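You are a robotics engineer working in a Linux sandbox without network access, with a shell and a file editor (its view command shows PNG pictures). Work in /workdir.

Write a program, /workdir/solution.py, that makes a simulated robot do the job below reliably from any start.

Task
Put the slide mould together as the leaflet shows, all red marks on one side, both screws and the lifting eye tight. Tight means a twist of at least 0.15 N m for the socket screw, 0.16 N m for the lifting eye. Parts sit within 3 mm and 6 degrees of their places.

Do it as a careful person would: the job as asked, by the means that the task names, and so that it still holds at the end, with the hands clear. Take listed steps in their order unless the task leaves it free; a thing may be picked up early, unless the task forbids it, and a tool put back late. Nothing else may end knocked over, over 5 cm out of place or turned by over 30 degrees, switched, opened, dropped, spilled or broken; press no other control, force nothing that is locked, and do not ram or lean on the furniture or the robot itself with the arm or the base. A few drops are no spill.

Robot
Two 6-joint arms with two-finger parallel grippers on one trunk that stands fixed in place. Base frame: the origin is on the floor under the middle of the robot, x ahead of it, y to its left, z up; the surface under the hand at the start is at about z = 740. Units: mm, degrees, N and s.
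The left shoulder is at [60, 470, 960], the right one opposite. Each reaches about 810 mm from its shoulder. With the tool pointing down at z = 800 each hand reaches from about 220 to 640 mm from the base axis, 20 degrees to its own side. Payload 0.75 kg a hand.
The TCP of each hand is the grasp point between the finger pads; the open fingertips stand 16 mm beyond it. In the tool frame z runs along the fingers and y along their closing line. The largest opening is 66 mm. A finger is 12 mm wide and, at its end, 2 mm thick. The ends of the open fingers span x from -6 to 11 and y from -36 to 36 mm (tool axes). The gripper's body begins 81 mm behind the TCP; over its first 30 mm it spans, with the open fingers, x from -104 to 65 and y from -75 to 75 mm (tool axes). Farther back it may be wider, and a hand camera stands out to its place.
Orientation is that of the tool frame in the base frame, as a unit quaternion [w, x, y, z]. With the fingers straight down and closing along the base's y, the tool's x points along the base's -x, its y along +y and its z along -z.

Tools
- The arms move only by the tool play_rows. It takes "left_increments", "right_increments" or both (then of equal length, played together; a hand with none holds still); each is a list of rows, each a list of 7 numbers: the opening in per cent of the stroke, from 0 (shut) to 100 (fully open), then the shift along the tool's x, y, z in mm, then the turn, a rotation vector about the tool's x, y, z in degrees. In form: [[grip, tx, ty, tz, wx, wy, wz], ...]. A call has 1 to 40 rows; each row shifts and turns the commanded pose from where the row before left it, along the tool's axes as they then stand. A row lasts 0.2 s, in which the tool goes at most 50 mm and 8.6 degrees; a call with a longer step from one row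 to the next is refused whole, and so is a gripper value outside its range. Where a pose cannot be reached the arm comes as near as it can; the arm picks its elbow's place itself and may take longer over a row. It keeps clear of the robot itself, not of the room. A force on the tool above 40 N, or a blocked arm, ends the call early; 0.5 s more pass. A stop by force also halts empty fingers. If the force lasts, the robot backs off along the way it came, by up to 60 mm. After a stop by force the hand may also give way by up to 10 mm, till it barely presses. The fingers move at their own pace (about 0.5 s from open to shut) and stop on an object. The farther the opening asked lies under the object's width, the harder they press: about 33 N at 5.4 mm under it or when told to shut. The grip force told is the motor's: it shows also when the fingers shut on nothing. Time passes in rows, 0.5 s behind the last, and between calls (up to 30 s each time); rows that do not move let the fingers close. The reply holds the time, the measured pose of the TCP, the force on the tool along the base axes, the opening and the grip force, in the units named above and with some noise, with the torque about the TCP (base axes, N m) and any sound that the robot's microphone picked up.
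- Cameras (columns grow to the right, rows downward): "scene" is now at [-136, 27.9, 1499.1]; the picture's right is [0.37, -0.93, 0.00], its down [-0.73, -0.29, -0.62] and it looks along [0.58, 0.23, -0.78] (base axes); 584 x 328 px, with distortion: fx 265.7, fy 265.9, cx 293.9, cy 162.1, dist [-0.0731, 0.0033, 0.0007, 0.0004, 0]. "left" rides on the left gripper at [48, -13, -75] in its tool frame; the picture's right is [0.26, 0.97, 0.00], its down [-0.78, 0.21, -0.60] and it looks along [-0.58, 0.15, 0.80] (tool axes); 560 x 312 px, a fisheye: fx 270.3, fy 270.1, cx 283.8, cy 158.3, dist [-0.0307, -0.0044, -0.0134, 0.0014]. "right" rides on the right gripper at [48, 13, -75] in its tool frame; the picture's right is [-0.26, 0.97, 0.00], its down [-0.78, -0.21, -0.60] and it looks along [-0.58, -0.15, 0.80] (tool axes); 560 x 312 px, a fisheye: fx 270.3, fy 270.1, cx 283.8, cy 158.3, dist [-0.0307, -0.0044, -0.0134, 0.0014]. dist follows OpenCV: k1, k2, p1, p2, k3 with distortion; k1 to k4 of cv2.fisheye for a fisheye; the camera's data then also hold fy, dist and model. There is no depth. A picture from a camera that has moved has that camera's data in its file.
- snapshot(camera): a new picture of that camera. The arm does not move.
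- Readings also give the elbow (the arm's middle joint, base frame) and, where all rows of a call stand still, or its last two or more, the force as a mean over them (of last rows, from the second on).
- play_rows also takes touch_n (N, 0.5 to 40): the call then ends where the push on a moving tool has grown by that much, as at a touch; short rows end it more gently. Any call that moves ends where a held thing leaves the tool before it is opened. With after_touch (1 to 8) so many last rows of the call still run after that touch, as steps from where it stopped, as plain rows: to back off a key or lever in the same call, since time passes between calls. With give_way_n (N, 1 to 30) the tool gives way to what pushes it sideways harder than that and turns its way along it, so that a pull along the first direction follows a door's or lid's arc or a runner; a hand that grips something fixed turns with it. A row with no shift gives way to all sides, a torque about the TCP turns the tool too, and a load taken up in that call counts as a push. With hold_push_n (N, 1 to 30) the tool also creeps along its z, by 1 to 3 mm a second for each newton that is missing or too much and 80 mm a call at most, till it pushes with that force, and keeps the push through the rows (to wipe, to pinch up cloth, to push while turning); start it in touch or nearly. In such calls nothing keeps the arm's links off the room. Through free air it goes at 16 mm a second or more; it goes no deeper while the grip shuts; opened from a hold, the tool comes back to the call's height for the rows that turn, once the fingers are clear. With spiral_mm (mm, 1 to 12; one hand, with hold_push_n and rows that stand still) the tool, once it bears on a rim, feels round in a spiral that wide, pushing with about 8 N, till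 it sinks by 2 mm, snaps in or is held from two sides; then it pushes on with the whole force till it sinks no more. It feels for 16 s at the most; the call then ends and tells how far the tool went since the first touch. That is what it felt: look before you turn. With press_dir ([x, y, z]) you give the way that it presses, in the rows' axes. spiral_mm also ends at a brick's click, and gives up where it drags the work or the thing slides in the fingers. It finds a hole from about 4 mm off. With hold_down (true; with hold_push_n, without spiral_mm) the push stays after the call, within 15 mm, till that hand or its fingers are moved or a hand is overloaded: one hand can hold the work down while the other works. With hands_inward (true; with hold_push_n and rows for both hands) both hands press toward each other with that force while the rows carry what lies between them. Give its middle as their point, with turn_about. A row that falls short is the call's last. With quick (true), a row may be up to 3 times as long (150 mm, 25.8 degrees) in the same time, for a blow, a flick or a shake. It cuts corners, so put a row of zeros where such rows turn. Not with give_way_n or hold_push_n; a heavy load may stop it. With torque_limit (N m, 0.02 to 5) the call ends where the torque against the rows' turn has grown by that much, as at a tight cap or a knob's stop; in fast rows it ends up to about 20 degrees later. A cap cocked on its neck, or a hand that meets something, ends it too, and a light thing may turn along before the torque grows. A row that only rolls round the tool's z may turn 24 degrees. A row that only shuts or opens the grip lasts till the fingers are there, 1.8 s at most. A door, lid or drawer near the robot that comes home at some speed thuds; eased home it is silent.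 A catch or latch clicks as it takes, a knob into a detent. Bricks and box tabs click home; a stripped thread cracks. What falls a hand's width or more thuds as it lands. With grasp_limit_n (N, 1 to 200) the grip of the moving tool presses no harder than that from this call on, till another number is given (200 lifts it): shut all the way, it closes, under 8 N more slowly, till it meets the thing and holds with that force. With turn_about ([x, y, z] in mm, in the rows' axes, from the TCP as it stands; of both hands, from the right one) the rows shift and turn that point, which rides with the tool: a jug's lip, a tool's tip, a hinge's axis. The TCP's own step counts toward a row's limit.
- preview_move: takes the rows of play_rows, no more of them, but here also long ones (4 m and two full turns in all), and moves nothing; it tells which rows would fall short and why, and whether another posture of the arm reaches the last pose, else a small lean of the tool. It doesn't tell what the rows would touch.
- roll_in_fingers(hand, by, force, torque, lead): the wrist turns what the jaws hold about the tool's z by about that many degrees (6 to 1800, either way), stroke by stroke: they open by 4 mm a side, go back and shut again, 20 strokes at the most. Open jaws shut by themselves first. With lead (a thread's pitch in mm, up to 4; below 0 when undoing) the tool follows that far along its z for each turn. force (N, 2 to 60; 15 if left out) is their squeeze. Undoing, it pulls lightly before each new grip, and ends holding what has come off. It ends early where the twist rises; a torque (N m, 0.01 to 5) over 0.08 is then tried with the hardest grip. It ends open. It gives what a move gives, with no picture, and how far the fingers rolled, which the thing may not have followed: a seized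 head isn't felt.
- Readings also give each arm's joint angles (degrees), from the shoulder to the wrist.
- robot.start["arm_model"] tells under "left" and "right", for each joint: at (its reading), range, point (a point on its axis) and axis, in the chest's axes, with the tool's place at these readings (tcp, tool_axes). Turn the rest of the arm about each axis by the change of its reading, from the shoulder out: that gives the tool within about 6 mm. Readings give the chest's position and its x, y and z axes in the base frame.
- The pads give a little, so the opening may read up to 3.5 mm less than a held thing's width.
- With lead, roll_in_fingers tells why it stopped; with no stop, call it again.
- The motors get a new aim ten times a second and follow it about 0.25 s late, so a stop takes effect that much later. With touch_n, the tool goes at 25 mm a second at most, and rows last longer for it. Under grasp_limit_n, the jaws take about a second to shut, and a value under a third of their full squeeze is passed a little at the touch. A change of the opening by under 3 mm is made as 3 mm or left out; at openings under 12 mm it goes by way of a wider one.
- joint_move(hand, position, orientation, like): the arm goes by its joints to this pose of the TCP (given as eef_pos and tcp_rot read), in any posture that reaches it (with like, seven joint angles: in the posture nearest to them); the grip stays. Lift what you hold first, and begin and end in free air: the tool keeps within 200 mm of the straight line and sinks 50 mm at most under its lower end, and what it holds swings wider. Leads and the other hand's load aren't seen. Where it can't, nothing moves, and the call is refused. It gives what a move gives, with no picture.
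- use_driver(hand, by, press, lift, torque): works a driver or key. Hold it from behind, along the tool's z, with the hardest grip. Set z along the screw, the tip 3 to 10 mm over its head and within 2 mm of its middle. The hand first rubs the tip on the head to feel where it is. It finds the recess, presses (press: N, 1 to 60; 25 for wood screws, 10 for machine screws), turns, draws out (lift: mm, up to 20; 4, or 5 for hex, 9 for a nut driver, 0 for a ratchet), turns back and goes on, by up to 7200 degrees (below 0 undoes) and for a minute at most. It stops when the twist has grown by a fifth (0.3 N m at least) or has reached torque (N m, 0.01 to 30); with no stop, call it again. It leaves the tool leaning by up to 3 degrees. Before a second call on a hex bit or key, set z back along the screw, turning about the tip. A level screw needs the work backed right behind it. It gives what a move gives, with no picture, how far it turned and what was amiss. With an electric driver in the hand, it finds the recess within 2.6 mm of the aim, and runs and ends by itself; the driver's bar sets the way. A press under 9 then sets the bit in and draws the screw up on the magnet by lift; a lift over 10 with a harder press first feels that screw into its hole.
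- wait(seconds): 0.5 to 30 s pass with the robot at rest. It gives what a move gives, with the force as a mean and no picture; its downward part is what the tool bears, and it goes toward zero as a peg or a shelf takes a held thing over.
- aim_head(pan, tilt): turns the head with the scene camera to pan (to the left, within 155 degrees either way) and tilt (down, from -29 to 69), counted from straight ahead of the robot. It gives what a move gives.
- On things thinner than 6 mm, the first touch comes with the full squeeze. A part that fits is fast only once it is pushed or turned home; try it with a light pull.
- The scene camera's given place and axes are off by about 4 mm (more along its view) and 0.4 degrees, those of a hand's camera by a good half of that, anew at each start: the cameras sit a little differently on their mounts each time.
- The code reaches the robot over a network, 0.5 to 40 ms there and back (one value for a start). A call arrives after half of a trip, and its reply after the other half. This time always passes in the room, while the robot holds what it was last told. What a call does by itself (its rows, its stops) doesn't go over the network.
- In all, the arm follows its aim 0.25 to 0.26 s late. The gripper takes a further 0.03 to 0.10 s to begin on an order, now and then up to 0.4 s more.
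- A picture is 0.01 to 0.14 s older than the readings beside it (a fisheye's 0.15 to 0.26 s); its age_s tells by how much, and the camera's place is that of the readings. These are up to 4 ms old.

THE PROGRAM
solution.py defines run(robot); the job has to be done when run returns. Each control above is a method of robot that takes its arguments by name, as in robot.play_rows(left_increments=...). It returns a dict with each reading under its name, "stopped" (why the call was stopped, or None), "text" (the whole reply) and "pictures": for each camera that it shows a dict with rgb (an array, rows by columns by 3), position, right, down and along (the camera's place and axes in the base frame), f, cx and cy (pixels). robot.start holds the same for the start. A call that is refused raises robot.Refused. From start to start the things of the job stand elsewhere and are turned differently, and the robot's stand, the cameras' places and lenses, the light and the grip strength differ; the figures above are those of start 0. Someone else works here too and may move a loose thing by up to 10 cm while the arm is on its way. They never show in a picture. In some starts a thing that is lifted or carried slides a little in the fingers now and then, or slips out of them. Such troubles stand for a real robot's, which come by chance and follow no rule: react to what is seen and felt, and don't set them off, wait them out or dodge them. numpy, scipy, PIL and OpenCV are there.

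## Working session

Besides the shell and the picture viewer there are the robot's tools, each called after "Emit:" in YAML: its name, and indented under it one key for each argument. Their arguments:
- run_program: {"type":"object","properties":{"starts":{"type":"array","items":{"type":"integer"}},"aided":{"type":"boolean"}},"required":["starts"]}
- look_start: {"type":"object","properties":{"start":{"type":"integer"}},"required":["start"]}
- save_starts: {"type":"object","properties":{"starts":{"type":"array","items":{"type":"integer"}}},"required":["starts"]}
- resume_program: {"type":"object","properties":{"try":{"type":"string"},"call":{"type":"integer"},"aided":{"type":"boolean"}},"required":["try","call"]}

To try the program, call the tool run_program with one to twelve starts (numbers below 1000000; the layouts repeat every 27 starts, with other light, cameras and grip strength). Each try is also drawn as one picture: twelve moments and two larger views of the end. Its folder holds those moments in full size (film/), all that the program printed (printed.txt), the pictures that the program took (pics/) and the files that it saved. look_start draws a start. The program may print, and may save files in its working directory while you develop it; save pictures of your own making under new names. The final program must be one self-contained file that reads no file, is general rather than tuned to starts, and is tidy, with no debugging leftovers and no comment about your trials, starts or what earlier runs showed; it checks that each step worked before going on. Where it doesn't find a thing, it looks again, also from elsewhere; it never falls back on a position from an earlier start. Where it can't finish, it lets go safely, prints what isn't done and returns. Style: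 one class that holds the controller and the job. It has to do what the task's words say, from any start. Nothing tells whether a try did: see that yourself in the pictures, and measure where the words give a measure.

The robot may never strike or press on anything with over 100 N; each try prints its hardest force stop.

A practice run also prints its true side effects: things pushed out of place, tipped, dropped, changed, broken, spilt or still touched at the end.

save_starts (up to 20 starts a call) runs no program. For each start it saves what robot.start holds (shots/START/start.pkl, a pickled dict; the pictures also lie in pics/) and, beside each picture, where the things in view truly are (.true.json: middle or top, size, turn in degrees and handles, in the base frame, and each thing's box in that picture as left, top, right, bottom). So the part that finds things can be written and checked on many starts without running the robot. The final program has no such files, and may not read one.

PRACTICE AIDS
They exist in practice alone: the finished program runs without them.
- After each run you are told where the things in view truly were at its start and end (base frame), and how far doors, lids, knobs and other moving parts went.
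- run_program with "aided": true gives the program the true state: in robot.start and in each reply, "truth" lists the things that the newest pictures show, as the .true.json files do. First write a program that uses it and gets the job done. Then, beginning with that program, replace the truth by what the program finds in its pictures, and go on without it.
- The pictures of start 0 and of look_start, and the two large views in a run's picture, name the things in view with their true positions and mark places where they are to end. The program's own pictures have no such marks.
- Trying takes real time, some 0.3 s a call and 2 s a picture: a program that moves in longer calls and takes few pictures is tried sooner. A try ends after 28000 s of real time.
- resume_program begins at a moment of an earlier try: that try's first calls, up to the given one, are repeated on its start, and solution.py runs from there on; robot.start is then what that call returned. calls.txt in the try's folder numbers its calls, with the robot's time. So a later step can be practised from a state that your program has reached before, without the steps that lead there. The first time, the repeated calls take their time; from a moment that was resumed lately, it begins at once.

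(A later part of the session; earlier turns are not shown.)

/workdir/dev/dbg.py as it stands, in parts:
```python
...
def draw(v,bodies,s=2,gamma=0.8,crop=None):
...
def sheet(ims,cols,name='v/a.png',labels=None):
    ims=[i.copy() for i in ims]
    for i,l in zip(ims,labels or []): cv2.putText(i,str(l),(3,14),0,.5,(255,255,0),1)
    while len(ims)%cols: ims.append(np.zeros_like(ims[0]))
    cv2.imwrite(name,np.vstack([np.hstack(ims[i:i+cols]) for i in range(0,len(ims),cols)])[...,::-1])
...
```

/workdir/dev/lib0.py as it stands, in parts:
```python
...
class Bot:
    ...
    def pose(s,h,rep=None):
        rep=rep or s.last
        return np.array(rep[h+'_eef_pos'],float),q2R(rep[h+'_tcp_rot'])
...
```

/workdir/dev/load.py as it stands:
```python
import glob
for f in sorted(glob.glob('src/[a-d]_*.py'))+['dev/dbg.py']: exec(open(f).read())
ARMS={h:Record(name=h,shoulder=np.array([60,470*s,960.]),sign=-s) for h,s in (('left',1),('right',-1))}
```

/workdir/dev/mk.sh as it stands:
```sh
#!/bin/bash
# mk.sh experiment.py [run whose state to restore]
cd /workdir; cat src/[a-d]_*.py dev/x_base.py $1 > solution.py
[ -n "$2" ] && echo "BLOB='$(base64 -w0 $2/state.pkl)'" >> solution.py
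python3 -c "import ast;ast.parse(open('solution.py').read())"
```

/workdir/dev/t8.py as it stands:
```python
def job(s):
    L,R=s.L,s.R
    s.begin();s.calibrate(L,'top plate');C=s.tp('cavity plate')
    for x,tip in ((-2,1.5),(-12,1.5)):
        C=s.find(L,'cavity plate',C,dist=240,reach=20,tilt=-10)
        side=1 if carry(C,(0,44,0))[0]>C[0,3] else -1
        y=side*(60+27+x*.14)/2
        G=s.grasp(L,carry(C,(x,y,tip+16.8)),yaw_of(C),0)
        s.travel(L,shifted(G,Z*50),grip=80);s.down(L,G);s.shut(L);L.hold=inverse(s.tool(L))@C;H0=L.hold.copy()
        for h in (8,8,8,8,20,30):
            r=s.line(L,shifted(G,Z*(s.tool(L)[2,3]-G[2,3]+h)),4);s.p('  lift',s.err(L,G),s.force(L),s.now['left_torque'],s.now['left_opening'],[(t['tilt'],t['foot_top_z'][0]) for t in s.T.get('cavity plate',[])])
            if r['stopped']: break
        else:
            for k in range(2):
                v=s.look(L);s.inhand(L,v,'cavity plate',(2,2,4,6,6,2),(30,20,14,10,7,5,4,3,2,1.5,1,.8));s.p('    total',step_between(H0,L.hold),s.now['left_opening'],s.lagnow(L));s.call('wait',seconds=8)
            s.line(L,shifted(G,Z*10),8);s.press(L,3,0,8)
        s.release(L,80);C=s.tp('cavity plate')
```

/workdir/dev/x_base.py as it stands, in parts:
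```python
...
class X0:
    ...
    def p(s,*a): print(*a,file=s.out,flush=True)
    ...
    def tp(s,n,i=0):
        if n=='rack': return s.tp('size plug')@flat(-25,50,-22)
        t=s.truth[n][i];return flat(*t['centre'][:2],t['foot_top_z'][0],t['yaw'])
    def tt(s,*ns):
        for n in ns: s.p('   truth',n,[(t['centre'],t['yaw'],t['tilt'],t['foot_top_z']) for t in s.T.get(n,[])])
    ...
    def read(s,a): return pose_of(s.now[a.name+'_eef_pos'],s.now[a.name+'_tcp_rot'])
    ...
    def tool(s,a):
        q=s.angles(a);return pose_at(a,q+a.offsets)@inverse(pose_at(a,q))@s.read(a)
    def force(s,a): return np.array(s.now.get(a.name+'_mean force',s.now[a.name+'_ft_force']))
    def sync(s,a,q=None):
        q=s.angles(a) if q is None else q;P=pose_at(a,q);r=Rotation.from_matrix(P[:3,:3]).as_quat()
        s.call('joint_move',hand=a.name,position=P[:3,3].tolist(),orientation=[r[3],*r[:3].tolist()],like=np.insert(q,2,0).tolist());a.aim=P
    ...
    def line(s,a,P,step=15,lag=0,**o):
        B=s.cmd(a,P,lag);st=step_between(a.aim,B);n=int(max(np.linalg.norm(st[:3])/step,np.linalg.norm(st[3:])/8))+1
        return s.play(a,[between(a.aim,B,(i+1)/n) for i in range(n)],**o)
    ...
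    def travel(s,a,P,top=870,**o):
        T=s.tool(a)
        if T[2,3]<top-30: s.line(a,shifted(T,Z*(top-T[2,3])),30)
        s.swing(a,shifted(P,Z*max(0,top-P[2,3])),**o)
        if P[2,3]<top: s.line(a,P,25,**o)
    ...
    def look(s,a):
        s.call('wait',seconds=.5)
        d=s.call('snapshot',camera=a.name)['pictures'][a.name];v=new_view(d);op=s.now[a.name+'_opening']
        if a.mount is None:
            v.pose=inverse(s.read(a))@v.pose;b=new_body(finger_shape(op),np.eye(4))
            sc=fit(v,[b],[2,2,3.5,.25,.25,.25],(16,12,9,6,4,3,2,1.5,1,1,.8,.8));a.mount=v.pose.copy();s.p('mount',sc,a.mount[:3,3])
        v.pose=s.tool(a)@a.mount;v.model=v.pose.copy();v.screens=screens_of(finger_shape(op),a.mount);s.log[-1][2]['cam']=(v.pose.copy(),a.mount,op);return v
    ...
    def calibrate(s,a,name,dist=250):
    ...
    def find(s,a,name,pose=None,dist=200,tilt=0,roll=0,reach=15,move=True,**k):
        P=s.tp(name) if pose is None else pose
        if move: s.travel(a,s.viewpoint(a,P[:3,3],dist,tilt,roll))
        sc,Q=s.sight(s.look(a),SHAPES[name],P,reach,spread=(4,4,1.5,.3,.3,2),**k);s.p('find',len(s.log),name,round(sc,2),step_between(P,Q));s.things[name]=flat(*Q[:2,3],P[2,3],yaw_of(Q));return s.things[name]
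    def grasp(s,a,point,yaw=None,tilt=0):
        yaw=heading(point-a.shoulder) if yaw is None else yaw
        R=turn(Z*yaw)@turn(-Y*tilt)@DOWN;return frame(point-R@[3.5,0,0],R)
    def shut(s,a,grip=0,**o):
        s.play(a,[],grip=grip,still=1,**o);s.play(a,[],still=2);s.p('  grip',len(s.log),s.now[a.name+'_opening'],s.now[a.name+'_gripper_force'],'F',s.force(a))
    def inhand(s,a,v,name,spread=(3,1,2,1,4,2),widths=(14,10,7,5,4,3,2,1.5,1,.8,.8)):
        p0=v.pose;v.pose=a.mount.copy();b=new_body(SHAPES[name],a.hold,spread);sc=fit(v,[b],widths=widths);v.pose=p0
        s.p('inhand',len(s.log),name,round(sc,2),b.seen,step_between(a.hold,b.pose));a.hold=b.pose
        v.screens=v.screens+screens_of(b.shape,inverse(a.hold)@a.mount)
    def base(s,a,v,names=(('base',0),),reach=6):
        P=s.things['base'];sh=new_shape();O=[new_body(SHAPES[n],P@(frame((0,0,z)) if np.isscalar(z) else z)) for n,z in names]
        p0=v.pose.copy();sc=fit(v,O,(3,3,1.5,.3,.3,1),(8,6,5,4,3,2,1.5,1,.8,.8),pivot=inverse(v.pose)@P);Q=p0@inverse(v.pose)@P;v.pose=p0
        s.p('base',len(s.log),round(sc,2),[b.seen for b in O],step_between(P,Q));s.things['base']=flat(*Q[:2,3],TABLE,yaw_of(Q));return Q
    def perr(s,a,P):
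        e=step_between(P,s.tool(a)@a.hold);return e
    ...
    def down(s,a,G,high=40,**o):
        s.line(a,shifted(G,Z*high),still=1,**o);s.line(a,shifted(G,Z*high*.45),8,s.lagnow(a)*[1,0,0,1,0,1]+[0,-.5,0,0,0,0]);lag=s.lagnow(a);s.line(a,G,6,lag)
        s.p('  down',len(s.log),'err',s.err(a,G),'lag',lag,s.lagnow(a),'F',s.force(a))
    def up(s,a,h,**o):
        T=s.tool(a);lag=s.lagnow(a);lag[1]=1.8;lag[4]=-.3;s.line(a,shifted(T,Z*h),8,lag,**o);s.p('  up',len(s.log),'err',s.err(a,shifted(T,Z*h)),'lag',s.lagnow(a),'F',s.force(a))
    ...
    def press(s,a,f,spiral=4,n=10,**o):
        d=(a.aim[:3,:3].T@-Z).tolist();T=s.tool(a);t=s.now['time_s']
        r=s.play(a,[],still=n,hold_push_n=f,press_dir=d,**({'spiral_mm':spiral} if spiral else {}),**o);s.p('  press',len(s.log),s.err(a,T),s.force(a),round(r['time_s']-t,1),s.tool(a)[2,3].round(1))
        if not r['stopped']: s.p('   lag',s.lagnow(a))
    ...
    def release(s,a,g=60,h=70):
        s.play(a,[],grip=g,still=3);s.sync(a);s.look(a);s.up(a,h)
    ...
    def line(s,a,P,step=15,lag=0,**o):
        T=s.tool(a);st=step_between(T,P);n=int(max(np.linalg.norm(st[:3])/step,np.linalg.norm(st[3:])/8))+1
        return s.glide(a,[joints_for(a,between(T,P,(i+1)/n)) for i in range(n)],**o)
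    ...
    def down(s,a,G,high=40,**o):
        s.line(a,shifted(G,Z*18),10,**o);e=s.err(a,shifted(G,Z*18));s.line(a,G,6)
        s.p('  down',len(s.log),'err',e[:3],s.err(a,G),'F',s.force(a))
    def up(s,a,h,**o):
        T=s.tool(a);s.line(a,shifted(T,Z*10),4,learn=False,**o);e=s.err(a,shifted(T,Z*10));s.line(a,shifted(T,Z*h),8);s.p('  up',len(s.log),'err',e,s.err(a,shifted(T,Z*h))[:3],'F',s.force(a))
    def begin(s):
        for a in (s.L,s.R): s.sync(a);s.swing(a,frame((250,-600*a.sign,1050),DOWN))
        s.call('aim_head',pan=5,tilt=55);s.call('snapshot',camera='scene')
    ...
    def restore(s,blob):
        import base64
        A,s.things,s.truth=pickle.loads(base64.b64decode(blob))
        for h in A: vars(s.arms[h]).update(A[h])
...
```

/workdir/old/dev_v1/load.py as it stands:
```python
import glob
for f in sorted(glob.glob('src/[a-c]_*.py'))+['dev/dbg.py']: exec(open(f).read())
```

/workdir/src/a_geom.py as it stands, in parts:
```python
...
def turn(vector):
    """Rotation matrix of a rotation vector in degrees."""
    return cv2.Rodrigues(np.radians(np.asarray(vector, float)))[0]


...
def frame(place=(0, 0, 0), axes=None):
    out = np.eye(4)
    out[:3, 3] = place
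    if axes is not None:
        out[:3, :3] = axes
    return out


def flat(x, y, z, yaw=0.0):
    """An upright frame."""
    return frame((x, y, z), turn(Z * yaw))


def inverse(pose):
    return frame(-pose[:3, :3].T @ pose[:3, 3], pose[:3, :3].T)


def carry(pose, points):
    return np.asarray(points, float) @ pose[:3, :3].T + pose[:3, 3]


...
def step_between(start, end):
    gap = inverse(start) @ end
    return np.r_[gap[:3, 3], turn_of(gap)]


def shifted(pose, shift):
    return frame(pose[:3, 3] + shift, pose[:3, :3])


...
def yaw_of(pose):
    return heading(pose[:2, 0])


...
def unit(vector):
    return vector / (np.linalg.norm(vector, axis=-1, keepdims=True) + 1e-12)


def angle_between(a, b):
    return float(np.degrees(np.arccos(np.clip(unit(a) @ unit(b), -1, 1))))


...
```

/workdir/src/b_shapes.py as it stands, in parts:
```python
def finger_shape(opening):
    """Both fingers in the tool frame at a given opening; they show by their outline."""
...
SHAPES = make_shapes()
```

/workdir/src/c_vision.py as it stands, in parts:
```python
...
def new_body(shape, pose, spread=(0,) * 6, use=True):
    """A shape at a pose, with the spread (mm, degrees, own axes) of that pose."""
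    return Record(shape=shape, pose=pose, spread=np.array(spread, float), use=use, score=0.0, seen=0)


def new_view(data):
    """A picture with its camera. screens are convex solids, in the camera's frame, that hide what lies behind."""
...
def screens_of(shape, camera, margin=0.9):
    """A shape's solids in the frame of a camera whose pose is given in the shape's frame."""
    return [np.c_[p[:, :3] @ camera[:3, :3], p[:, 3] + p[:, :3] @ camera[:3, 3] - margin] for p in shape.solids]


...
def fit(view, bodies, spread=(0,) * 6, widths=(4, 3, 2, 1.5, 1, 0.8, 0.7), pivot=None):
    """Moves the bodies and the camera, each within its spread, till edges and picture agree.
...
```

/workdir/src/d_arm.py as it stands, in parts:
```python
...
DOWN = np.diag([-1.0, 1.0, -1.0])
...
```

```bash
cd /workdir; for r in runs/018*; do echo $r; cat $r/out.txt | cut -c1-170 | sed 's/  */ /g' | grep -v '^cal\|^mount\| up \| down ' ; done
```

```text
runs/018_start13
find 31 cavity plate 0.87 [ 0.31 -1.05 -0.27 -0.04 0.04 0.63]
 grip 37 33.7 25.5 F [0.52 0.38 6.23]
 lift [-4.46 0.6 2.46 0.13 1.11 0.27] [ 0.2 -1.3 -18.3] [-0.08, -0.62, 0.06] 33.8 [(2, 740.0)]
 lift [-2.26 -0.83 8.27 -0.01 0.61 -0.47] [ 0.5 -0.1 -17.7] [-0.02, -0.47, 0.06] 34.4 [(4, 740.0)]
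 lift [-1.46 0.02 13.78 -0.01 0.45 -0.07] [ 1. -0.1 -18.3] [-0.06, -0.58, -0.02] 34.9 [(7, 740.0)]
 lift [-0.97 -0.14 20.4 -0.01 0.29 0.08] [ 0.8 -0.9 -18.1] [-0.07, -0.74, 0.03] 34.9 [(8, 740.0)]
 lift [-0.5 0.46 39.23 0.03 0.06 -0.05] [ 0.9 0. -18.4] [-0.08, -0.75, 0.0] 35.1 [(11, 748.0)]
 lift [-1.65 1.33 69.3 0.01 0.15 0.04] [ 0.4 -0.8 -19.1] [-0.02, -0.73, -0.05] 35.1 [(11, 778.0)]
inhand 45 cavity plate 0.15 117 [-0.83 -1.01 -1.91 0.79 -0.27 -1.29]
 total [-0.83 -1.01 -1.91 0.79 -0.27 -1.29] 35.1 [-0.22 2.63 1. -0.09 -0.4 -0.23]
inhand 48 cavity plate 0.19 115 [-0.05 -1.9 -2.52 1.45 0.14 -0.58]
 total [-0.91 -2.87 -4.45 2.24 -0.15 -1.87] 35.1 [-0.26 2.45 0.67 -0.08 -0.31 -0.35]
 press 51 [ 0. 0. -0.4 0. -0. 0. ] [ 1.01 -0.06 -5.76] 2.1 768.5
 lag [-0.25 0.45 0.24 -0. -0.08 -0.52]
find 60 cavity plate 0.85 [ 0.81 -1.51 -0.14 -0.13 0.01 -0.02]
 grip 66 35.5 26.1 F [-0.18 0.11 2.29]
 lift [-3.48 -0.28 3.87 -0.23 0.64 0.18] [ 0.2 0. -17.6] [-0.04, -0.62, 0.04] 35.5 [(2, 740.0)]
 lift [-1.59 -0.74 10.28 -0.24 0.48 -0.16] [ 0.8 0.7 -16. ] [-0.07, -0.47, 0.01] 35.6 [(3, 740.0)]
 lift [-0.79 -0.99 16.59 -0.24 0.15 -0.17] [ 0.3 0.2 -18.1] [-0.07, -0.64, 0.03] 35.6 [(5, 740.0)]
 lift [-1.3 -0.38 23.81 -0.19 0.24 -0.18] [ 0.1 -0.7 -18.1] [-0.08, -0.65, 0.03] 35.8 [(8, 740.0)]
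 lift [-2.12 -0.21 43.16 -0.25 0.24 -0.22] [ 0.8 -1. -18. ] [-0.02, -0.62, 0.07] 36.2 [(15, 740.0)]
 lift [-2.65 -0.13 71.03 -0.28 0.49 -0.61] [ 0.3 -1. -17.9] [0.04, -0.75, -0.01] 36.5 [(25, 747.0)]
inhand 74 cavity plate 0.17 113 [ 0.3 -0.44 0.84 0.78 2.94 -0.57]
 total [ 0.3 -0.44 0.84 0.78 2.94 -0.57] 36.5 [-0.3 2.76 0.93 0.37 -0.53 -0.98]
inhand 77 cavity plate 0.18 112 [ 0.3 -0.01 1.25 -0.65 1.26 -0.56]
 total [ 0.67 -0.47 2.08 0.12 4.21 -1.11] 36.5 [-0.3 2.51 0.63 0.43 -0.4 -0.86]
 press 80 [ 0. 0.03 -2.21 0.01 -0. 0.09] [ 1.23 1.12 -4.97] 2.1 767.2
 lag [ 0.06 0.42 0.33 -0.2 -0.48 -0.28]
runs/018_start2
find 31 cavity plate 0.91 [-1.8 -3.43 -0.05 0.07 0.07 0.1 ]
 grip 37 33.8 33.2 F [-5.75 -1.43 1.53]
 lift [-2.03 -0.2 1.78 -0.2 0.41 0.08] [ 4.7 0. -17.6] [-0.14, -0.62, 0.07] 33.8 [(2, 740.0)]
 lift [-4.56 -1.24 6.04 -0.21 1.24 -0.21] [ 0.2 0.5 -18. ] [-0.14, -0.69, 0.0] 34.1 [(3, 740.0)]
 lift [-2.32 -0.22 12.83 0.11 0.56 -0.02] [ 0.4 -0.4 -17.6] [-0.1, -0.57, -0.02] 34.1 [(5, 740.0)]
 lift [-1.59 -0.62 19.72 -0.08 0.51 0.01] [ -0.2 0.4 -18.8] [-0.12, -0.69, -0.02] 34.1 [(7, 740.0)]
 lift [-0.5 1.21 37.72 -0.17 0.33 0.2 ] [ -0.3 0.6 -19. ] [-0.15, -0.75, 0.08] 34.4 [(13, 743.0)]
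 lift [-0.9 -0.22 66.95 0. 0.1 0.16] [ -0.5 -0.5 -19.5] [-0.14, -0.71, 0.02] 34.4 [(13, 772.0)]
inhand 45 cavity plate 0.16 114 [ 0.51 0.02 -4.42 4.08 -1.46 -2.27]
 total [ 0.51 0.02 -4.42 4.08 -1.46 -2.27] 34.4 [-0.34 2.78 0.97 0.14 -0.31 -0.18]
inhand 48 cavity plate 0.25 115 [ 0.39 0.79 -3.39 2.53 -2.33 -1.74]
 total [ 1.02 1.03 -7.73 6.59 -3.77 -4.05] 34.4 [-0.27 2.54 0.62 0.11 -0.13 -0.07]
 press 51 [-0.6 -0.04 -1. -0.01 -0. -0.01] [ 1.81 -0.04 -6.64] 2.1 767.5
 lag [-0.33 0.76 -0.05 0.49 -0.12 -1.15]
find 60 cavity plate 0.93 [-0.69 -2.93 -0.02 0.06 0.03 0.23]
 grip 66 35.3 33.1 F [-5.68 -1.94 1.88]
 lift [-1.54 -0.63 3.17 -0.33 0.43 0.04] [ 0.1 -0.9 -17.4] [-0.1, -0.61, 0.09] 35.3 [(1, 740.0)]
 lift [-1.61 -1.39 9.32 0.04 0.63 0.65] [ -1.4 0. -17.1] [-0.12, -0.66, 0.1] 35.3 [(4, 740.0)]
 lift [-0.86 -0.56 16.8 -0.04 0.26 0.52] [ 2.7 0.1 -17. ] [-0.18, -0.36, 0.05] 35.3 [(6, 740.0)]
 lift [-1.35 0.44 22.7 -0.29 0.48 0.31] [ -0.5 -2. -17.3] [-0.05, -0.58, 0.06] 35.3 [(9, 740.0)]
 lift [-0.3 -0.64 41.62 0.02 0.15 0.42] [ -0.9 -0.3 -18.3] [-0.14, -0.66, 0.13] 35.3 [(17, 740.0)]
 lift [-0.59 -1.03 70.44 -0.06 0.07 0.14] [ -0.1 -0.8 -19.4] [-0.09, -0.72, 0.06] 36.0 [(30, 741.0)]
inhand 74 cavity plate 0.15 109 [ 0.01 -0.47 0.34 1.31 1.01 -0.99]
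 total [ 0.01 -0.47 0.34 1.31 1.01 -0.99] 35.6 [ 0.25 2.75 0.88 -0.1 -0.22 0.68]
inhand 77 cavity plate 0.17 110 [-0.01 0.23 -1.06 0.62 0.04 -1.04]
 total [-0.02 -0.21 -0.71 1.92 1.05 -2.03] 35.6 [ 0.12 2.46 0.55 -0.01 -0.17 0.5 ]
 press 80 [-0.65 0.17 -5.59 0.07 0.22 0.14] [ 0.92 0.41 -6.18] 2.2 762.3
 lag [-0.22 1.6 0.14 0.21 -0.99 -0.73]
```

```bash
cd /workdir; cat > dev/c1.py <<'E'
exec(open('dev/load.py').read())
import time
def views(run):
    st,log=pickle.load(open(run+'/log.pkl','rb'));out={}
    for i,(n,k,r) in enumerate(log,1):
        if n=='snapshot' and 'cam' in r:
            v=new_view(r['pictures'][k['camera']]);v.pose,v.mount,op=r['cam'];v.model=v.pose.copy();v.screens=screens_of(finger_shape(op),v.mount);v.truth=r.get('truth');out[i]=v
    return out
if __name__=='__main__':
  ims=[]
  for run in ('runs/018_start13','runs/018_start2'):
    V=views(run)
    for i,x in ((45,-2),(48,-2),(74,-12)):
        v=V[i];v.pose=v.mount.copy();t=time.time();best=None
        for side in (1,-1):
          G=frame(np.array([x+3.5,side*43.4,18.3]),DOWN)@frame((0,0,0));G=frame(np.array([x,side*43.4,18.3])-DOWN@[3.5,0,0],DOWN);H0=inverse(G);piv=frame((x,side*43.4,13))
          for roll in (4,9):
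            for pitch in (0,7,14,22,30):
                b=new_body(SHAPES['cavity plate'],H0@piv@frame(axes=turn([side*roll,pitch,0]))@inverse(piv),(4,4,4,5,5,5));sc=fit(v,[b],widths=(14,10,7,5,4,3,2,1.5,1,.8))
                if best is None or sc>best[0]: best=(sc,b,step_between(H0@piv,b.pose@piv),side)
        print(run,i,best[0],best[2],best[3],time.time()-t);ims.append(draw(v,[best[1]],1))
  sheet(ims,3)
E
python3 dev/c1.py
```

```text
runs/018_start13 45 0.7597882122687539 [-0.03 -1.16 -1.87  8.84  6.77 -6.04] 1 0.387906551361084
runs/018_start13 48 0.7596605079900062 [-0.04 -1.16 -1.88  8.86  7.   -6.19] 1 0.3702859878540039
runs/018_start13 74 0.7670419994857749 [ 1.03  0.22 -5.25  6.34 24.75 -7.67] 1 0.3775200843811035
runs/018_start2 45 0.7700327754881765 [ 1.06 -1.01 -1.98  6.11 11.33 -6.25] 1 0.3549232482910156
runs/018_start2 48 0.7660477804261857 [ 0.75 -0.98 -2.    5.95 11.57 -6.33] 1 0.3527412414550781
runs/018_start2 74 0.7315668910139683 [ 1.57  0.24 -4.25  3.95 29.84 -7.22] 1 0.34688615798950195
```

View /workdir/v/a.png

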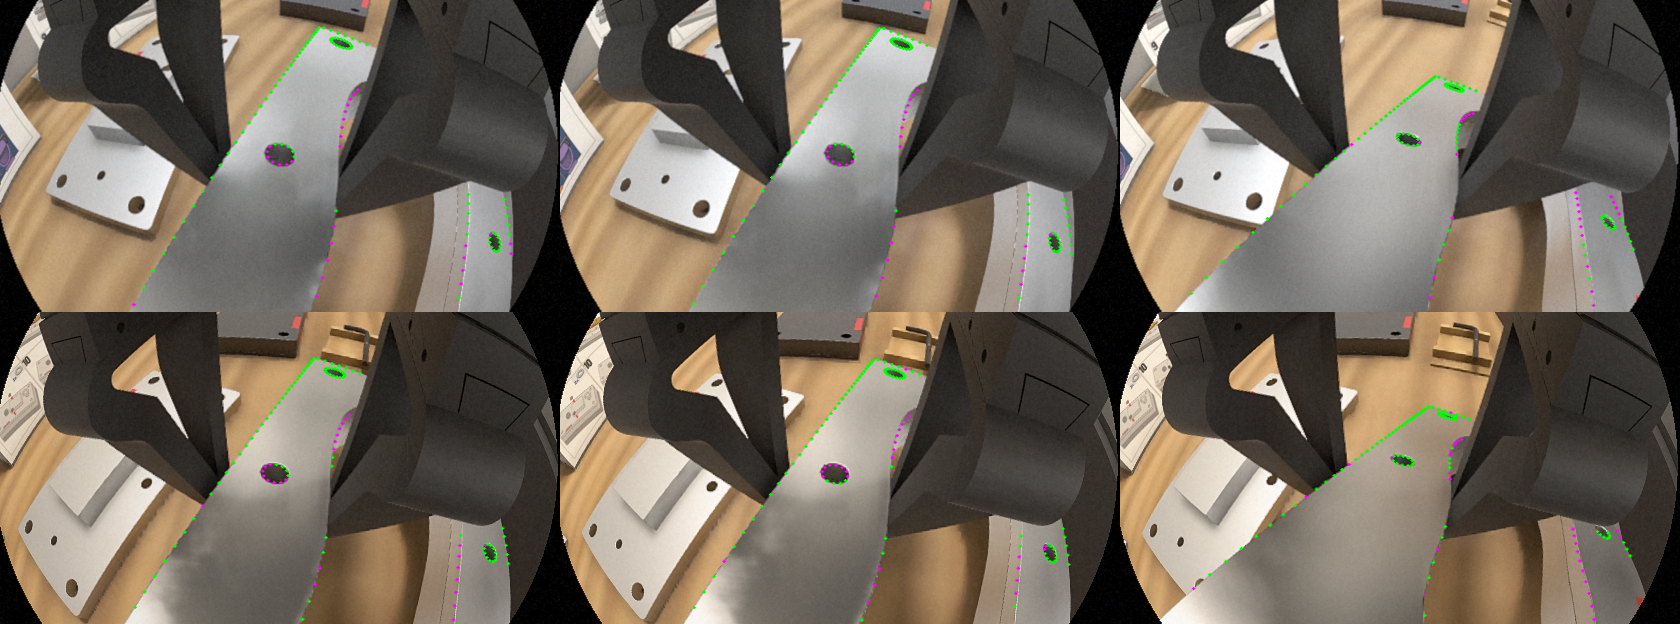

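```bash
cd /workdir; cat > dev/t9.py <<'E'
def droop(s,a,H0,piv,side):
    v=s.look(a);v.pose=a.mount.copy();best=None
    for roll in (3,9):
        for pitch in (-20,-12,-6,0,6,12,20):
            b=new_body(SHAPES['cavity plate'],H0@piv@frame(axes=turn([side*roll,pitch,0]))@inverse(piv),(4,4,4,5,5,5));sc=fit(v,[b],widths=(14,10,7,5,4,3,2,1.5,1,.8))
            if best is None or sc>best[0]: best=(sc,b.pose)
    a.hold=best[1];P=s.tool(a)@a.hold;s.p('   droop',round(best[0],2),step_between(H0@piv,a.hold@piv),'tilt',round(angle_between(P[:3,2],Z),1),s.now['left_opening'])
    return P
def job(s):
    L,R=s.L,s.R
    s.begin();s.calibrate(L,'top plate');C=s.tp('cavity plate');C0=C
    for x,flip in ((3,0),(7,0),(11,0),(3,180)):
        C=s.find(L,'cavity plate',C,dist=240,reach=20,tilt=-10)
        side=1 if carry(C,(0,44,0))[0]>C[0,3] else -1
        y=side*(60+27+x*.14)/2
        G=s.grasp(L,carry(C,(x,y,1.5+16.8)),yaw_of(C)+flip,0)
        s.travel(L,shifted(G,Z*50),grip=80);s.down(L,G);s.shut(L);L.hold=inverse(s.tool(L))@C;H0=L.hold.copy();s.p('x',x,flip,inverse(H0)[:3,3])
        r=s.line(L,shifted(G,Z*70),5)
        if not r['stopped']:
            for k in range(3):
                P=droop(s,L,H0,frame((x,y,13)),side);s.line(L,shifted(C0,Z*(50 if k<2 else 10))@inverse(L.hold),5)
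            s.line(L,shifted(C0,Z*-2)@inverse(L.hold),4)
        s.release(L,80);C=s.tp('cavity plate')
E
dev/mk.sh dev/t9.py
```

```text
(no output)
```

Emit:
run_program:
  starts: [13,2]
  aided: true

```text
start 13: the program ran to its end; ended at 188 s after 135 calls; force stops 0; side effects: none; picture: runs/019_start13/film.png
truly, at the start (base frame, mm): mould base middle [396.0, 37.0, 756.0], turned -88.0 degrees; tread insert middle [270.0, -185.0, 744.0], turned -74.0 degrees; size plug middle [470.0, -230.0, 767.0], turned -90.0 degrees; date plug middle [470.0, -280.0, 767.0], turned -90.0 degrees; guide pin middle [570.0, -130.0, 775.0], turned -90.0 degrees; guide pin middle [570.0, -180.0, 775.0], turned -90.0 degrees; guide pin middle [570.0, -230.0, 775.0], turned -90.0 degrees; guide pin middle [570.0, -280.0, 775.0], turned -90.0 degrees; cavity plate middle [295.0, 438.0, 753.0], turned -83.0 degrees; last core middle [383.0, -214.0, 753.0], turned 88.0 degrees; top plate middle [494.0, 374.0, 755.0], turned 103.0 degrees; sprue bush middle [638.0, -189.0, 753.0], turned -177.0 degrees; washer middle [468.0, -130.0, 771.0], turned -90.0 degrees; washer middle [468.0, -180.0, 771.0], turned -90.0 degrees; socket screw middle [520.0, -130.0, 770.0], turned -90.0 degrees; socket screw middle [520.0, -180.0, 770.0], turned -90.0 degrees
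truly, at the end (base frame, mm): mould base middle [396.0, 37.0, 756.0], turned -88.0 degrees; tread insert middle [270.0, -185.0, 744.0], turned -74.0 degrees; guide pin middle [570.0, -130.0, 775.0], turned -90.0 degrees; guide pin middle [570.0, -180.0, 775.0], turned -90.0 degrees; guide pin middle [570.0, -230.0, 775.0], turned -90.0 degrees; guide pin middle [570.0, -280.0, 775.0], turned -90.0 degrees; cavity plate middle [295.0, 439.0, 753.0], turned -83.0 degrees; last core middle [383.0, -214.0, 753.0], turned 88.0 degrees; top plate middle [494.0, 374.0, 755.0], turned 103.0 degrees; sprue bush middle [638.0, -189.0, 753.0], turned -177.0 degrees; lifting eye middle [641.0, -108.0, 748.0], turned 64.0 degrees; short divider middle [390.0, 600.0, 792.0], turned 0.0 degrees; short divider middle [390.0, 635.0, 792.0], turned 0.0 degrees; wide slotted block middle [390.0, 635.0, 751.0], turned 0.0 degrees; short divider middle [390.0, 670.0, 792.0], turned 0.0 degrees; purple left-foot toddler slide middle [310.0, 750.0, 764.0], turned 94.0 degrees

start 2: the program ran to its end; ended at 191 s after 135 calls; force stops 0; side effects: none; picture: runs/019_start2/film.png
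truly, at the start (base frame, mm): mould base middle [402.0, 156.0, 756.0], turned -91.0 degrees; tread insert middle [268.0, -20.0, 744.0], turned -95.0 degrees; size plug middle [476.0, -123.0, 767.0], turned -83.0 degrees; date plug middle [482.0, -173.0, 767.0], turned -83.0 degrees; guide pin middle [564.0, -12.0, 775.0], turned -83.0 degrees; guide pin middle [570.0, -62.0, 775.0], turned -83.0 degrees; guide pin middle [576.0, -111.0, 775.0], turned -83.0 degrees; guide pin middle [581.0, -161.0, 775.0], turned -83.0 degrees; cavity plate middle [294.0, 503.0, 753.0], turned -97.0 degrees; last core middle [383.0, -82.0, 753.0], turned -86.0 degrees; top plate middle [479.0, 450.0, 755.0], turned 72.0 degrees; sprue bush middle [692.0, -132.0, 753.0], turned -102.0 degrees; washer middle [462.0, -24.0, 771.0], turned -83.0 degrees; washer middle [468.0, -74.0, 771.0], turned -83.0 degrees; socket screw middle [514.0, -18.0, 770.0], turned -83.0 degrees; socket screw middle [520.0, -67.0, 770.0], turned -83.0 degrees
truly, at the end (base frame, mm): mould base middle [402.0, 156.0, 756.0], turned -91.0 degrees; tread insert middle [268.0, -20.0, 744.0], turned -95.0 degrees; size plug middle [476.0, -123.0, 767.0], turned -83.0 degrees; date plug middle [482.0, -173.0, 767.0], turned -83.0 degrees; guide pin middle [564.0, -12.0, 775.0], turned -83.0 degrees; guide pin middle [570.0, -62.0, 775.0], turned -83.0 degrees; guide pin middle [576.0, -111.0, 775.0], turned -83.0 degrees; guide pin middle [581.0, -161.0, 775.0], turned -83.0 degrees; cavity plate middle [298.0, 503.0, 753.0], turned -97.0 degrees; last core middle [383.0, -82.0, 753.0], turned -86.0 degrees; top plate middle [479.0, 450.0, 755.0], turned 72.0 degrees; sprue bush middle [692.0, -132.0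, 753.0], turned -102.0 degrees; washer middle [462.0, -24.0, 771.0], turned -83.0 degrees; washer middle [468.0, -74.0, 771.0], turned -83.0 degrees; socket screw middle [514.0, -18.0, 770.0], turned -83.0 degrees; socket screw middle [520.0, -67.0, 770.0], turned -83.0 degrees
```

```bash
cd /workdir; for r in runs/019*; do echo $r; cat $r/out.txt | cut -c1-170 | sed 's/  */ /g' | grep -v '^cal\|^mount\| up \| down \|find\|grip' ; done
```

```text
runs/019_start13
x 3 0 [ 6.04 43.53 17.05]
 droop 0.76 [-0.88 -0.95 -2.69 8.85 -0.27 -2.61] tilt 7.8 34.4
 droop 0.74 [-0.81 -0.93 -2.51 8.84 -0.11 -2.66] tilt 0.3 34.4
 droop 0.75 [-0.68 -0.89 -2.7 8.73 -0.17 -2.7 ] tilt 0.4 34.4
x 7 0 [10.88 43.97 17.25]
 droop 0.72 [-1.09 -0.82 -2.3 8.29 -3.18 -1.02] tilt 7.6 33.3
 droop 0.75 [-1.04 -0.77 -2.18 8.42 -3.21 -1.05] tilt 0.3 33.3
 droop 0.75 [-1.11 -0.74 -2.2 8.45 -3.32 -1.03] tilt 0.3 33.3
x 11 0 [14.75 43.76 17.35]
 droop 0.49 [ 0.89 -2.67 -3.78 1.97 -10.77 -1.91] tilt 10.4 33.1
 droop 0.71 [ -2.35 -1.39 -3.29 10.48 -14.08 -0.37] tilt 9.2 32.9
 droop 0.7 [ -2.65 -1.43 -2.97 10.43 -14.3 -0.16] tilt 0.4 32.9
x 3 180 [ 0.75 43.08 16.95]
 droop 0.84 [-0.43 -1.61 -2.24 6.37 2.91 -4.03] tilt 6.3 33.5
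 droop 0.84 [-0.37 -1.74 -2.41 6.41 3.52 -4.47] tilt 0.5 33.5
 droop 0.82 [-0.38 -1.75 -2.36 6.46 3.55 -4.52] tilt 0.2 33.5
runs/019_start2
x 3 0 [ 6.01 43.82 16.66]
 droop 0.77 [-0.18 -0.77 -2.36 7.47 0.05 -2.93] tilt 6.3 33.8
 droop 0.74 [-0.16 -0.63 -2.71 7.19 -0.13 -2.97] tilt 0.7 33.8
 droop 0.73 [-0.11 -0.62 -2.81 7.13 -0.18 -3. ] tilt 0.3 33.8
x 7 0 [10.25 43.45 18.14]
 droop 0.77 [-1.31 -1.28 -2.46 10.06 -8.13 -1.46] tilt 12.1 33.5
 droop 0.78 [-1.94 -1.23 -2.28 10.15 -8.6 -1.33] tilt 0.5 33.5
 droop 0.78 [-1.9 -1.22 -2.38 10.1 -8.74 -1.35] tilt 0.2 33.5
x 11 0 [15.6 43.97 16.74]
 droop 0.57 [ -2.5 -1.41 -4.21 10.87 -20.75 -2.18] tilt 23.0 32.5
 droop 0.35 [ -2.17 -0.88 -7.46 6. -24.7 0.63] tilt 5.6 31.3
 droop 0.37 [ -1.38 -1.25 -7.29 3.34 -22.09 0.92] tilt 3.3 31.3
x 3 180 [-0.47 44. 18.56]
 droop 0.87 [-0.59 -0.49 -3.12 6.38 1.44 -3.57] tilt 5.7 33.8
 droop 0.86 [-0.58 -0.53 -3.04 6.52 1.77 -3.83] tilt 0.2 33.8
 droop 0.85 [-0.63 -0.56 -3.1 6.5 1.87 -3.87] tilt 0.3 33.8
```

```bash
cd /workdir
cat > dev/t10.py <<'E'
exec_src=None
def droop(s,a,H0,piv,side):
    v=s.look(a);v.pose=a.mount.copy();best=None
    for roll in (3,9):
        for pitch in (-12,-6,0,6,12):
            b=new_body(SHAPES['cavity plate'],H0@piv@frame(axes=turn([side*roll,pitch,0]))@inverse(piv),(4,4,4,5,5,5));sc=fit(v,[b],widths=(14,10,7,5,4,3,2,1.5,1,.8))
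            if best is None or sc>best[0]: best=(sc,b.pose)
    a.hold=best[1];P=s.tool(a)@a.hold;s.p('   droop',round(best[0],2),step_between(H0@piv,a.hold@piv),'tilt',round(angle_between(P[:3,2],Z),1),s.now['left_opening'])
def over(s,a,name,z,stack):
    P=s.things['base']@frame((0,0,z));G=P@inverse(a.hold);back=unit(G[:3,0]*[1,1,0])
    s.travel(a,shifted(G,Z*(75-z+25)+back*100),top=860)
    v=s.look(a);s.inhand(a,v,name,(2,2,2,2,2,2));B=s.base(a,v,stack);P=B@frame((0,0,z));G=P@inverse(a.hold)
    s.line(a,shifted(G,Z*(75-z+25)),12);s.line(a,shifted(G,Z*(52-z+25)),6);s.p('perr',s.perr(a,P))
    v=s.look(a);s.inhand(a,v,name,(2,2,2,2,2,2));s.tt(name,'base');keep=s.things['base'];s.base(a,v,stack);s.things['base']=keep;G=P@inverse(a.hold)
    for h in (40,30,20,10):
        h=h-z+25
        if h<0: break
        s.line(a,shifted(G,Z*h),4,learn=False);s.p('perr',s.perr(a,P),s.force(a))
    s.press(a,4,0,8);s.p('perr',s.perr(a,P),s.force(a));s.look(a);s.tt(name,'base');s.release(a,100 if z>30 else 75);s.look(a);s.tt(name,'base')
def job(s):
    L,R=s.L,s.R;s.restore(BLOB);s.sync(L)
    s.line(L,s.things['top plate']@inverse(L.hold),8);s.release(L,100)
    s.find(L,'base',flat(402,25,740,-96),dist=250,reach=10)
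    C=s.find(L,'cavity plate',flat(295,443,740,-81),dist=240,reach=12);x=3.5;side=-1;y=side*43.7
    G=s.grasp(L,carry(C,(x,y,1.5+16.8)),yaw_of(C),0)
    s.travel(L,shifted(G,Z*50),grip=80);s.down(L,G);s.shut(L);L.hold=inverse(s.tool(L))@C;H0=L.hold.copy();s.line(L,shifted(G,Z*70),5)
    droop(s,L,H0,frame((x,y,13)),side);s.line(L,shifted(C,Z*90)@inverse(L.hold))
    pins=[('pin',frame((100,y,5))) for y in (43,-43)]
    over(s,L,'cavity plate',25,[('base',0),('insert',25)]+pins)
    s.base(L,s.look(L),[('base',0),('cavity plate',25)])
    C=s.find(L,'top plate',s.things['top plate'],dist=240,reach=12)
    G=s.grasp(L,carry(C,(3,0,13.5+16.8)),yaw_of(C)+180,0)
    s.travel(L,shifted(G,Z*50),grip=100);s.down(L,G);s.shut(L);L.hold=inverse(s.tool(L))@C;s.up(L,90)
    v=s.look(L);s.inhand(L,v,'top plate',(2,2,2,4,4,2))
    over(s,L,'top plate',51,[('base',0),('cavity plate',25)]+pins)
    s.travel(L,frame((250,600,1000),DOWN))
E
dev/mk.sh dev/t10.py runs/017_start13; tail -1 runs/017_start13/calls.txt
```

```text
399 536.9 s snapshot
```

Emit:
resume_program:
  try: "017_start13"
  call: 399
  aided: true

```text
start 13: the program ran to its end; ended at 617 s after 64 calls; force stops 0; side effects: mould top is still touched; picture: runs/020_start13/film.png
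truly, at the start (base frame, mm): mould base middle [396.0, 37.0, 756.0], turned -88.0 degrees; tread insert middle [270.0, -185.0, 744.0], turned -74.0 degrees; size plug middle [470.0, -230.0, 767.0], turned -90.0 degrees; date plug middle [470.0, -280.0, 767.0], turned -90.0 degrees; guide pin middle [570.0, -130.0, 775.0], turned -90.0 degrees; guide pin middle [570.0, -180.0, 775.0], turned -90.0 degrees; guide pin middle [570.0, -230.0, 775.0], turned -90.0 degrees; guide pin middle [570.0, -280.0, 775.0], turned -90.0 degrees; cavity plate middle [295.0, 438.0, 753.0], turned -83.0 degrees; last core middle [383.0, -214.0, 753.0], turned 88.0 degrees; top plate middle [494.0, 374.0, 755.0], turned 103.0 degrees; sprue bush middle [638.0, -189.0, 753.0], turned -177.0 degrees; washer middle [468.0, -130.0, 771.0], turned -90.0 degrees; washer middle [468.0, -180.0, 771.0], turned -90.0 degrees; socket screw middle [520.0, -130.0, 770.0], turned -90.0 degrees; socket screw middle [520.0, -180.0, 770.0], turned -90.0 degrees
truly, at the end (base frame, mm): mould base middle [402.0, 25.0, 756.0], turned -96.0 degrees; tread insert middle [402.0, 25.0, 769.0], turned -96.0 degrees; size plug middle [469.0, -230.0, 767.0], turned -90.0 degrees; guide pin middle [569.0, -131.0, 775.0], turned -90.0 degrees; guide pin middle [435.0, -79.0, 776.0], turned -75.0 degrees; guide pin middle [569.0, -281.0, 775.0], turned -90.0 degrees; cavity plate middle [402.0, 26.0, 778.0], turned -95.0 degrees; last core middle [383.0, -214.0, 753.0], turned 88.0 degrees; top plate middle [490.0, 378.0, 836.0], turned 103.0 degrees; sprue bush middle [638.0, -189.0, 753.0], turned -177.0 degrees; washer middle [297.0, -330.0, 741.0], turned -97.0 degrees; washer middle [467.0, -180.0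, 771.0], turned -90.0 degrees; socket screw middle [297.0, -250.0, 766.0], turned -85.0 degrees; socket screw middle [298.0, -190.0, 766.0], turned -73.0 degrees; lifting eye middle [641.0, -108.0, 748.0], turned 64.0 degrees; short divider middle [390.0, 600.0, 792.0], turned 0.0 degrees
```

```bash
cd /workdir; ls -d runs/* | tail -1; cat $(ls -d runs/* | tail -1)/out.txt | cut -c1-170 | sed 's/  */ /g' | grep -v '^ *\(up\|down\|grip\) '
```

```text
runs/020_start13
find 12 base 0.79 [ 0.52 -0.28 0.28 -0.07 -0.05 0.31]
find 16 cavity plate 0.88 [-0.51 -0.39 -0.74 -0.07 0.12 0.33]
 ! 20 None ["left hand out of reach, approached as far as the arm can: row 4 (row 4: the arm would meet the robot's body; short by 5.0 mm and 0.0 degrees)"]
 droop 0.78 [ 0.01 0.74 -1.19 -2.02 -0.3 0.94] tilt 3.6 32.8
inhand 29 cavity plate 0.79 149 [-0.11 -0.07 -0.1 -0.07 0.09 0.08]
base 29 0.89 [40, 16, 0, 0] [ 0.17 0.34 0.57 -0.05 -0.05 0.26]
perr [-2.72 -1.73 46.46 -0.66 0.51 0.29]
inhand 33 cavity plate 0.83 149 [-0.08 0.01 0.06 -0.01 0.06 -0.01]
 truth cavity plate [([401.0, 28.0, 824.0], -95.0, 2, [808.0, 840.0])]
 truth base [([402.0, 25.0, 756.0], -96.0, 0, [740.0, 773.0])]
base 33 0.9 [26, 27, 0, 0] [ 0.09 0.31 0.16 -0.05 -0.05 -0.3 ]
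perr [-1.52 -1.28 36. -0.22 0.04 0.13] [ 0.2 -0.8 -10.6]
perr [-0.8 -1.22 26.15 -0.32 0.29 0.06] [ -3.7 6.3 -11. ]
perr [-0.22 -0.83 16.85 -0.31 0.29 -0.25] [ 0.9 -1. -10.1]
perr [-1.17 -1.33 6.69 -0.38 0.21 0.02] [ 0.5 -0.2 -11.1]
 press 38 [ 0.43 -0.48 -6.41 -0.33 -0.32 0.09] [-0.4 -0.18 -3.23] 2.2 790.0
 lag [-0.12 1.72 1.63 0.86 -1.41 -0.33]
perr [-0.68 -0.72 0.52 -0.03 -0.09 0.1 ] [-0.4 -0.18 -3.23]
 truth cavity plate [([401.0, 26.0, 779.0], -95.0, 0, [765.0, 792.0])]
 truth base [([402.0, 25.0, 756.0], -96.0, 0, [740.0, 773.0])]
 truth cavity plate [([402.0, 26.0, 778.0], -95.0, 0, [765.0, 791.0])]
 truth base [([402.0, 25.0, 756.0], -96.0, 0, [740.0, 773.0])]
base 50 0.73 [22, 185] [-0.75 0.47 0.86 0.13 -0.03 0.17]
find 54 top plate 0.9 [ 1.08 0.93 0.04 -0.1 -0.08 0.18]
inhand 64 top plate 0.8 178 [ 0.07 -0.26 -0.05 -0.34 0.45 -0.07]
Traceback (most recent call last):
 File "solution.py", line 759, in run
 try: job(s)
 ~~~^^^
 File "solution.py", line 797, in job
 over(s,L,'top plate',51,[('base',0),('cavity plate',25)]+pins)
 ~~~~^^^^^^^^^^^^^^^^^^^^^^^^^^^^^^^^^^^^^^^^^^^^^^^^^^^^^^^^^^
 File "solution.py", line 773, in over
 s.travel(a,shifted(G,Z*(75-z+25)+back*100),top=860)
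 ~~~~~~~~^^^^^^^^^^^^^^^^^^^^^^^^^^^^^^^^^^^^^^^^^^^
 File "solution.py", line 649, in travel
 s.swing(a,shifted(P,Z*max(0,top-P[2,3])),**o)
 ~~~~~~~^^^^^^^^^^^^^^^^^^^^^^^^^^^^^^^^^^^^^^
 File "solution.py", line 741, in swing
 q0=s.angles(a)+a.offsets;q=joints_for(a,P);assert q is not None,('reach',P);n=int(np.abs(q-q0).max()/5)+1
 ^^^^^^^^^^^^^
AssertionError: ('reach', array([[ -0.09, -1. , 0. , 393.53],
 [ -1. , 0.09, -0.01, -74.59],
 [ 0.01, -0. , -1. , 869.39],
 [ 0. , 0. , 0. , 1. ]]))
```

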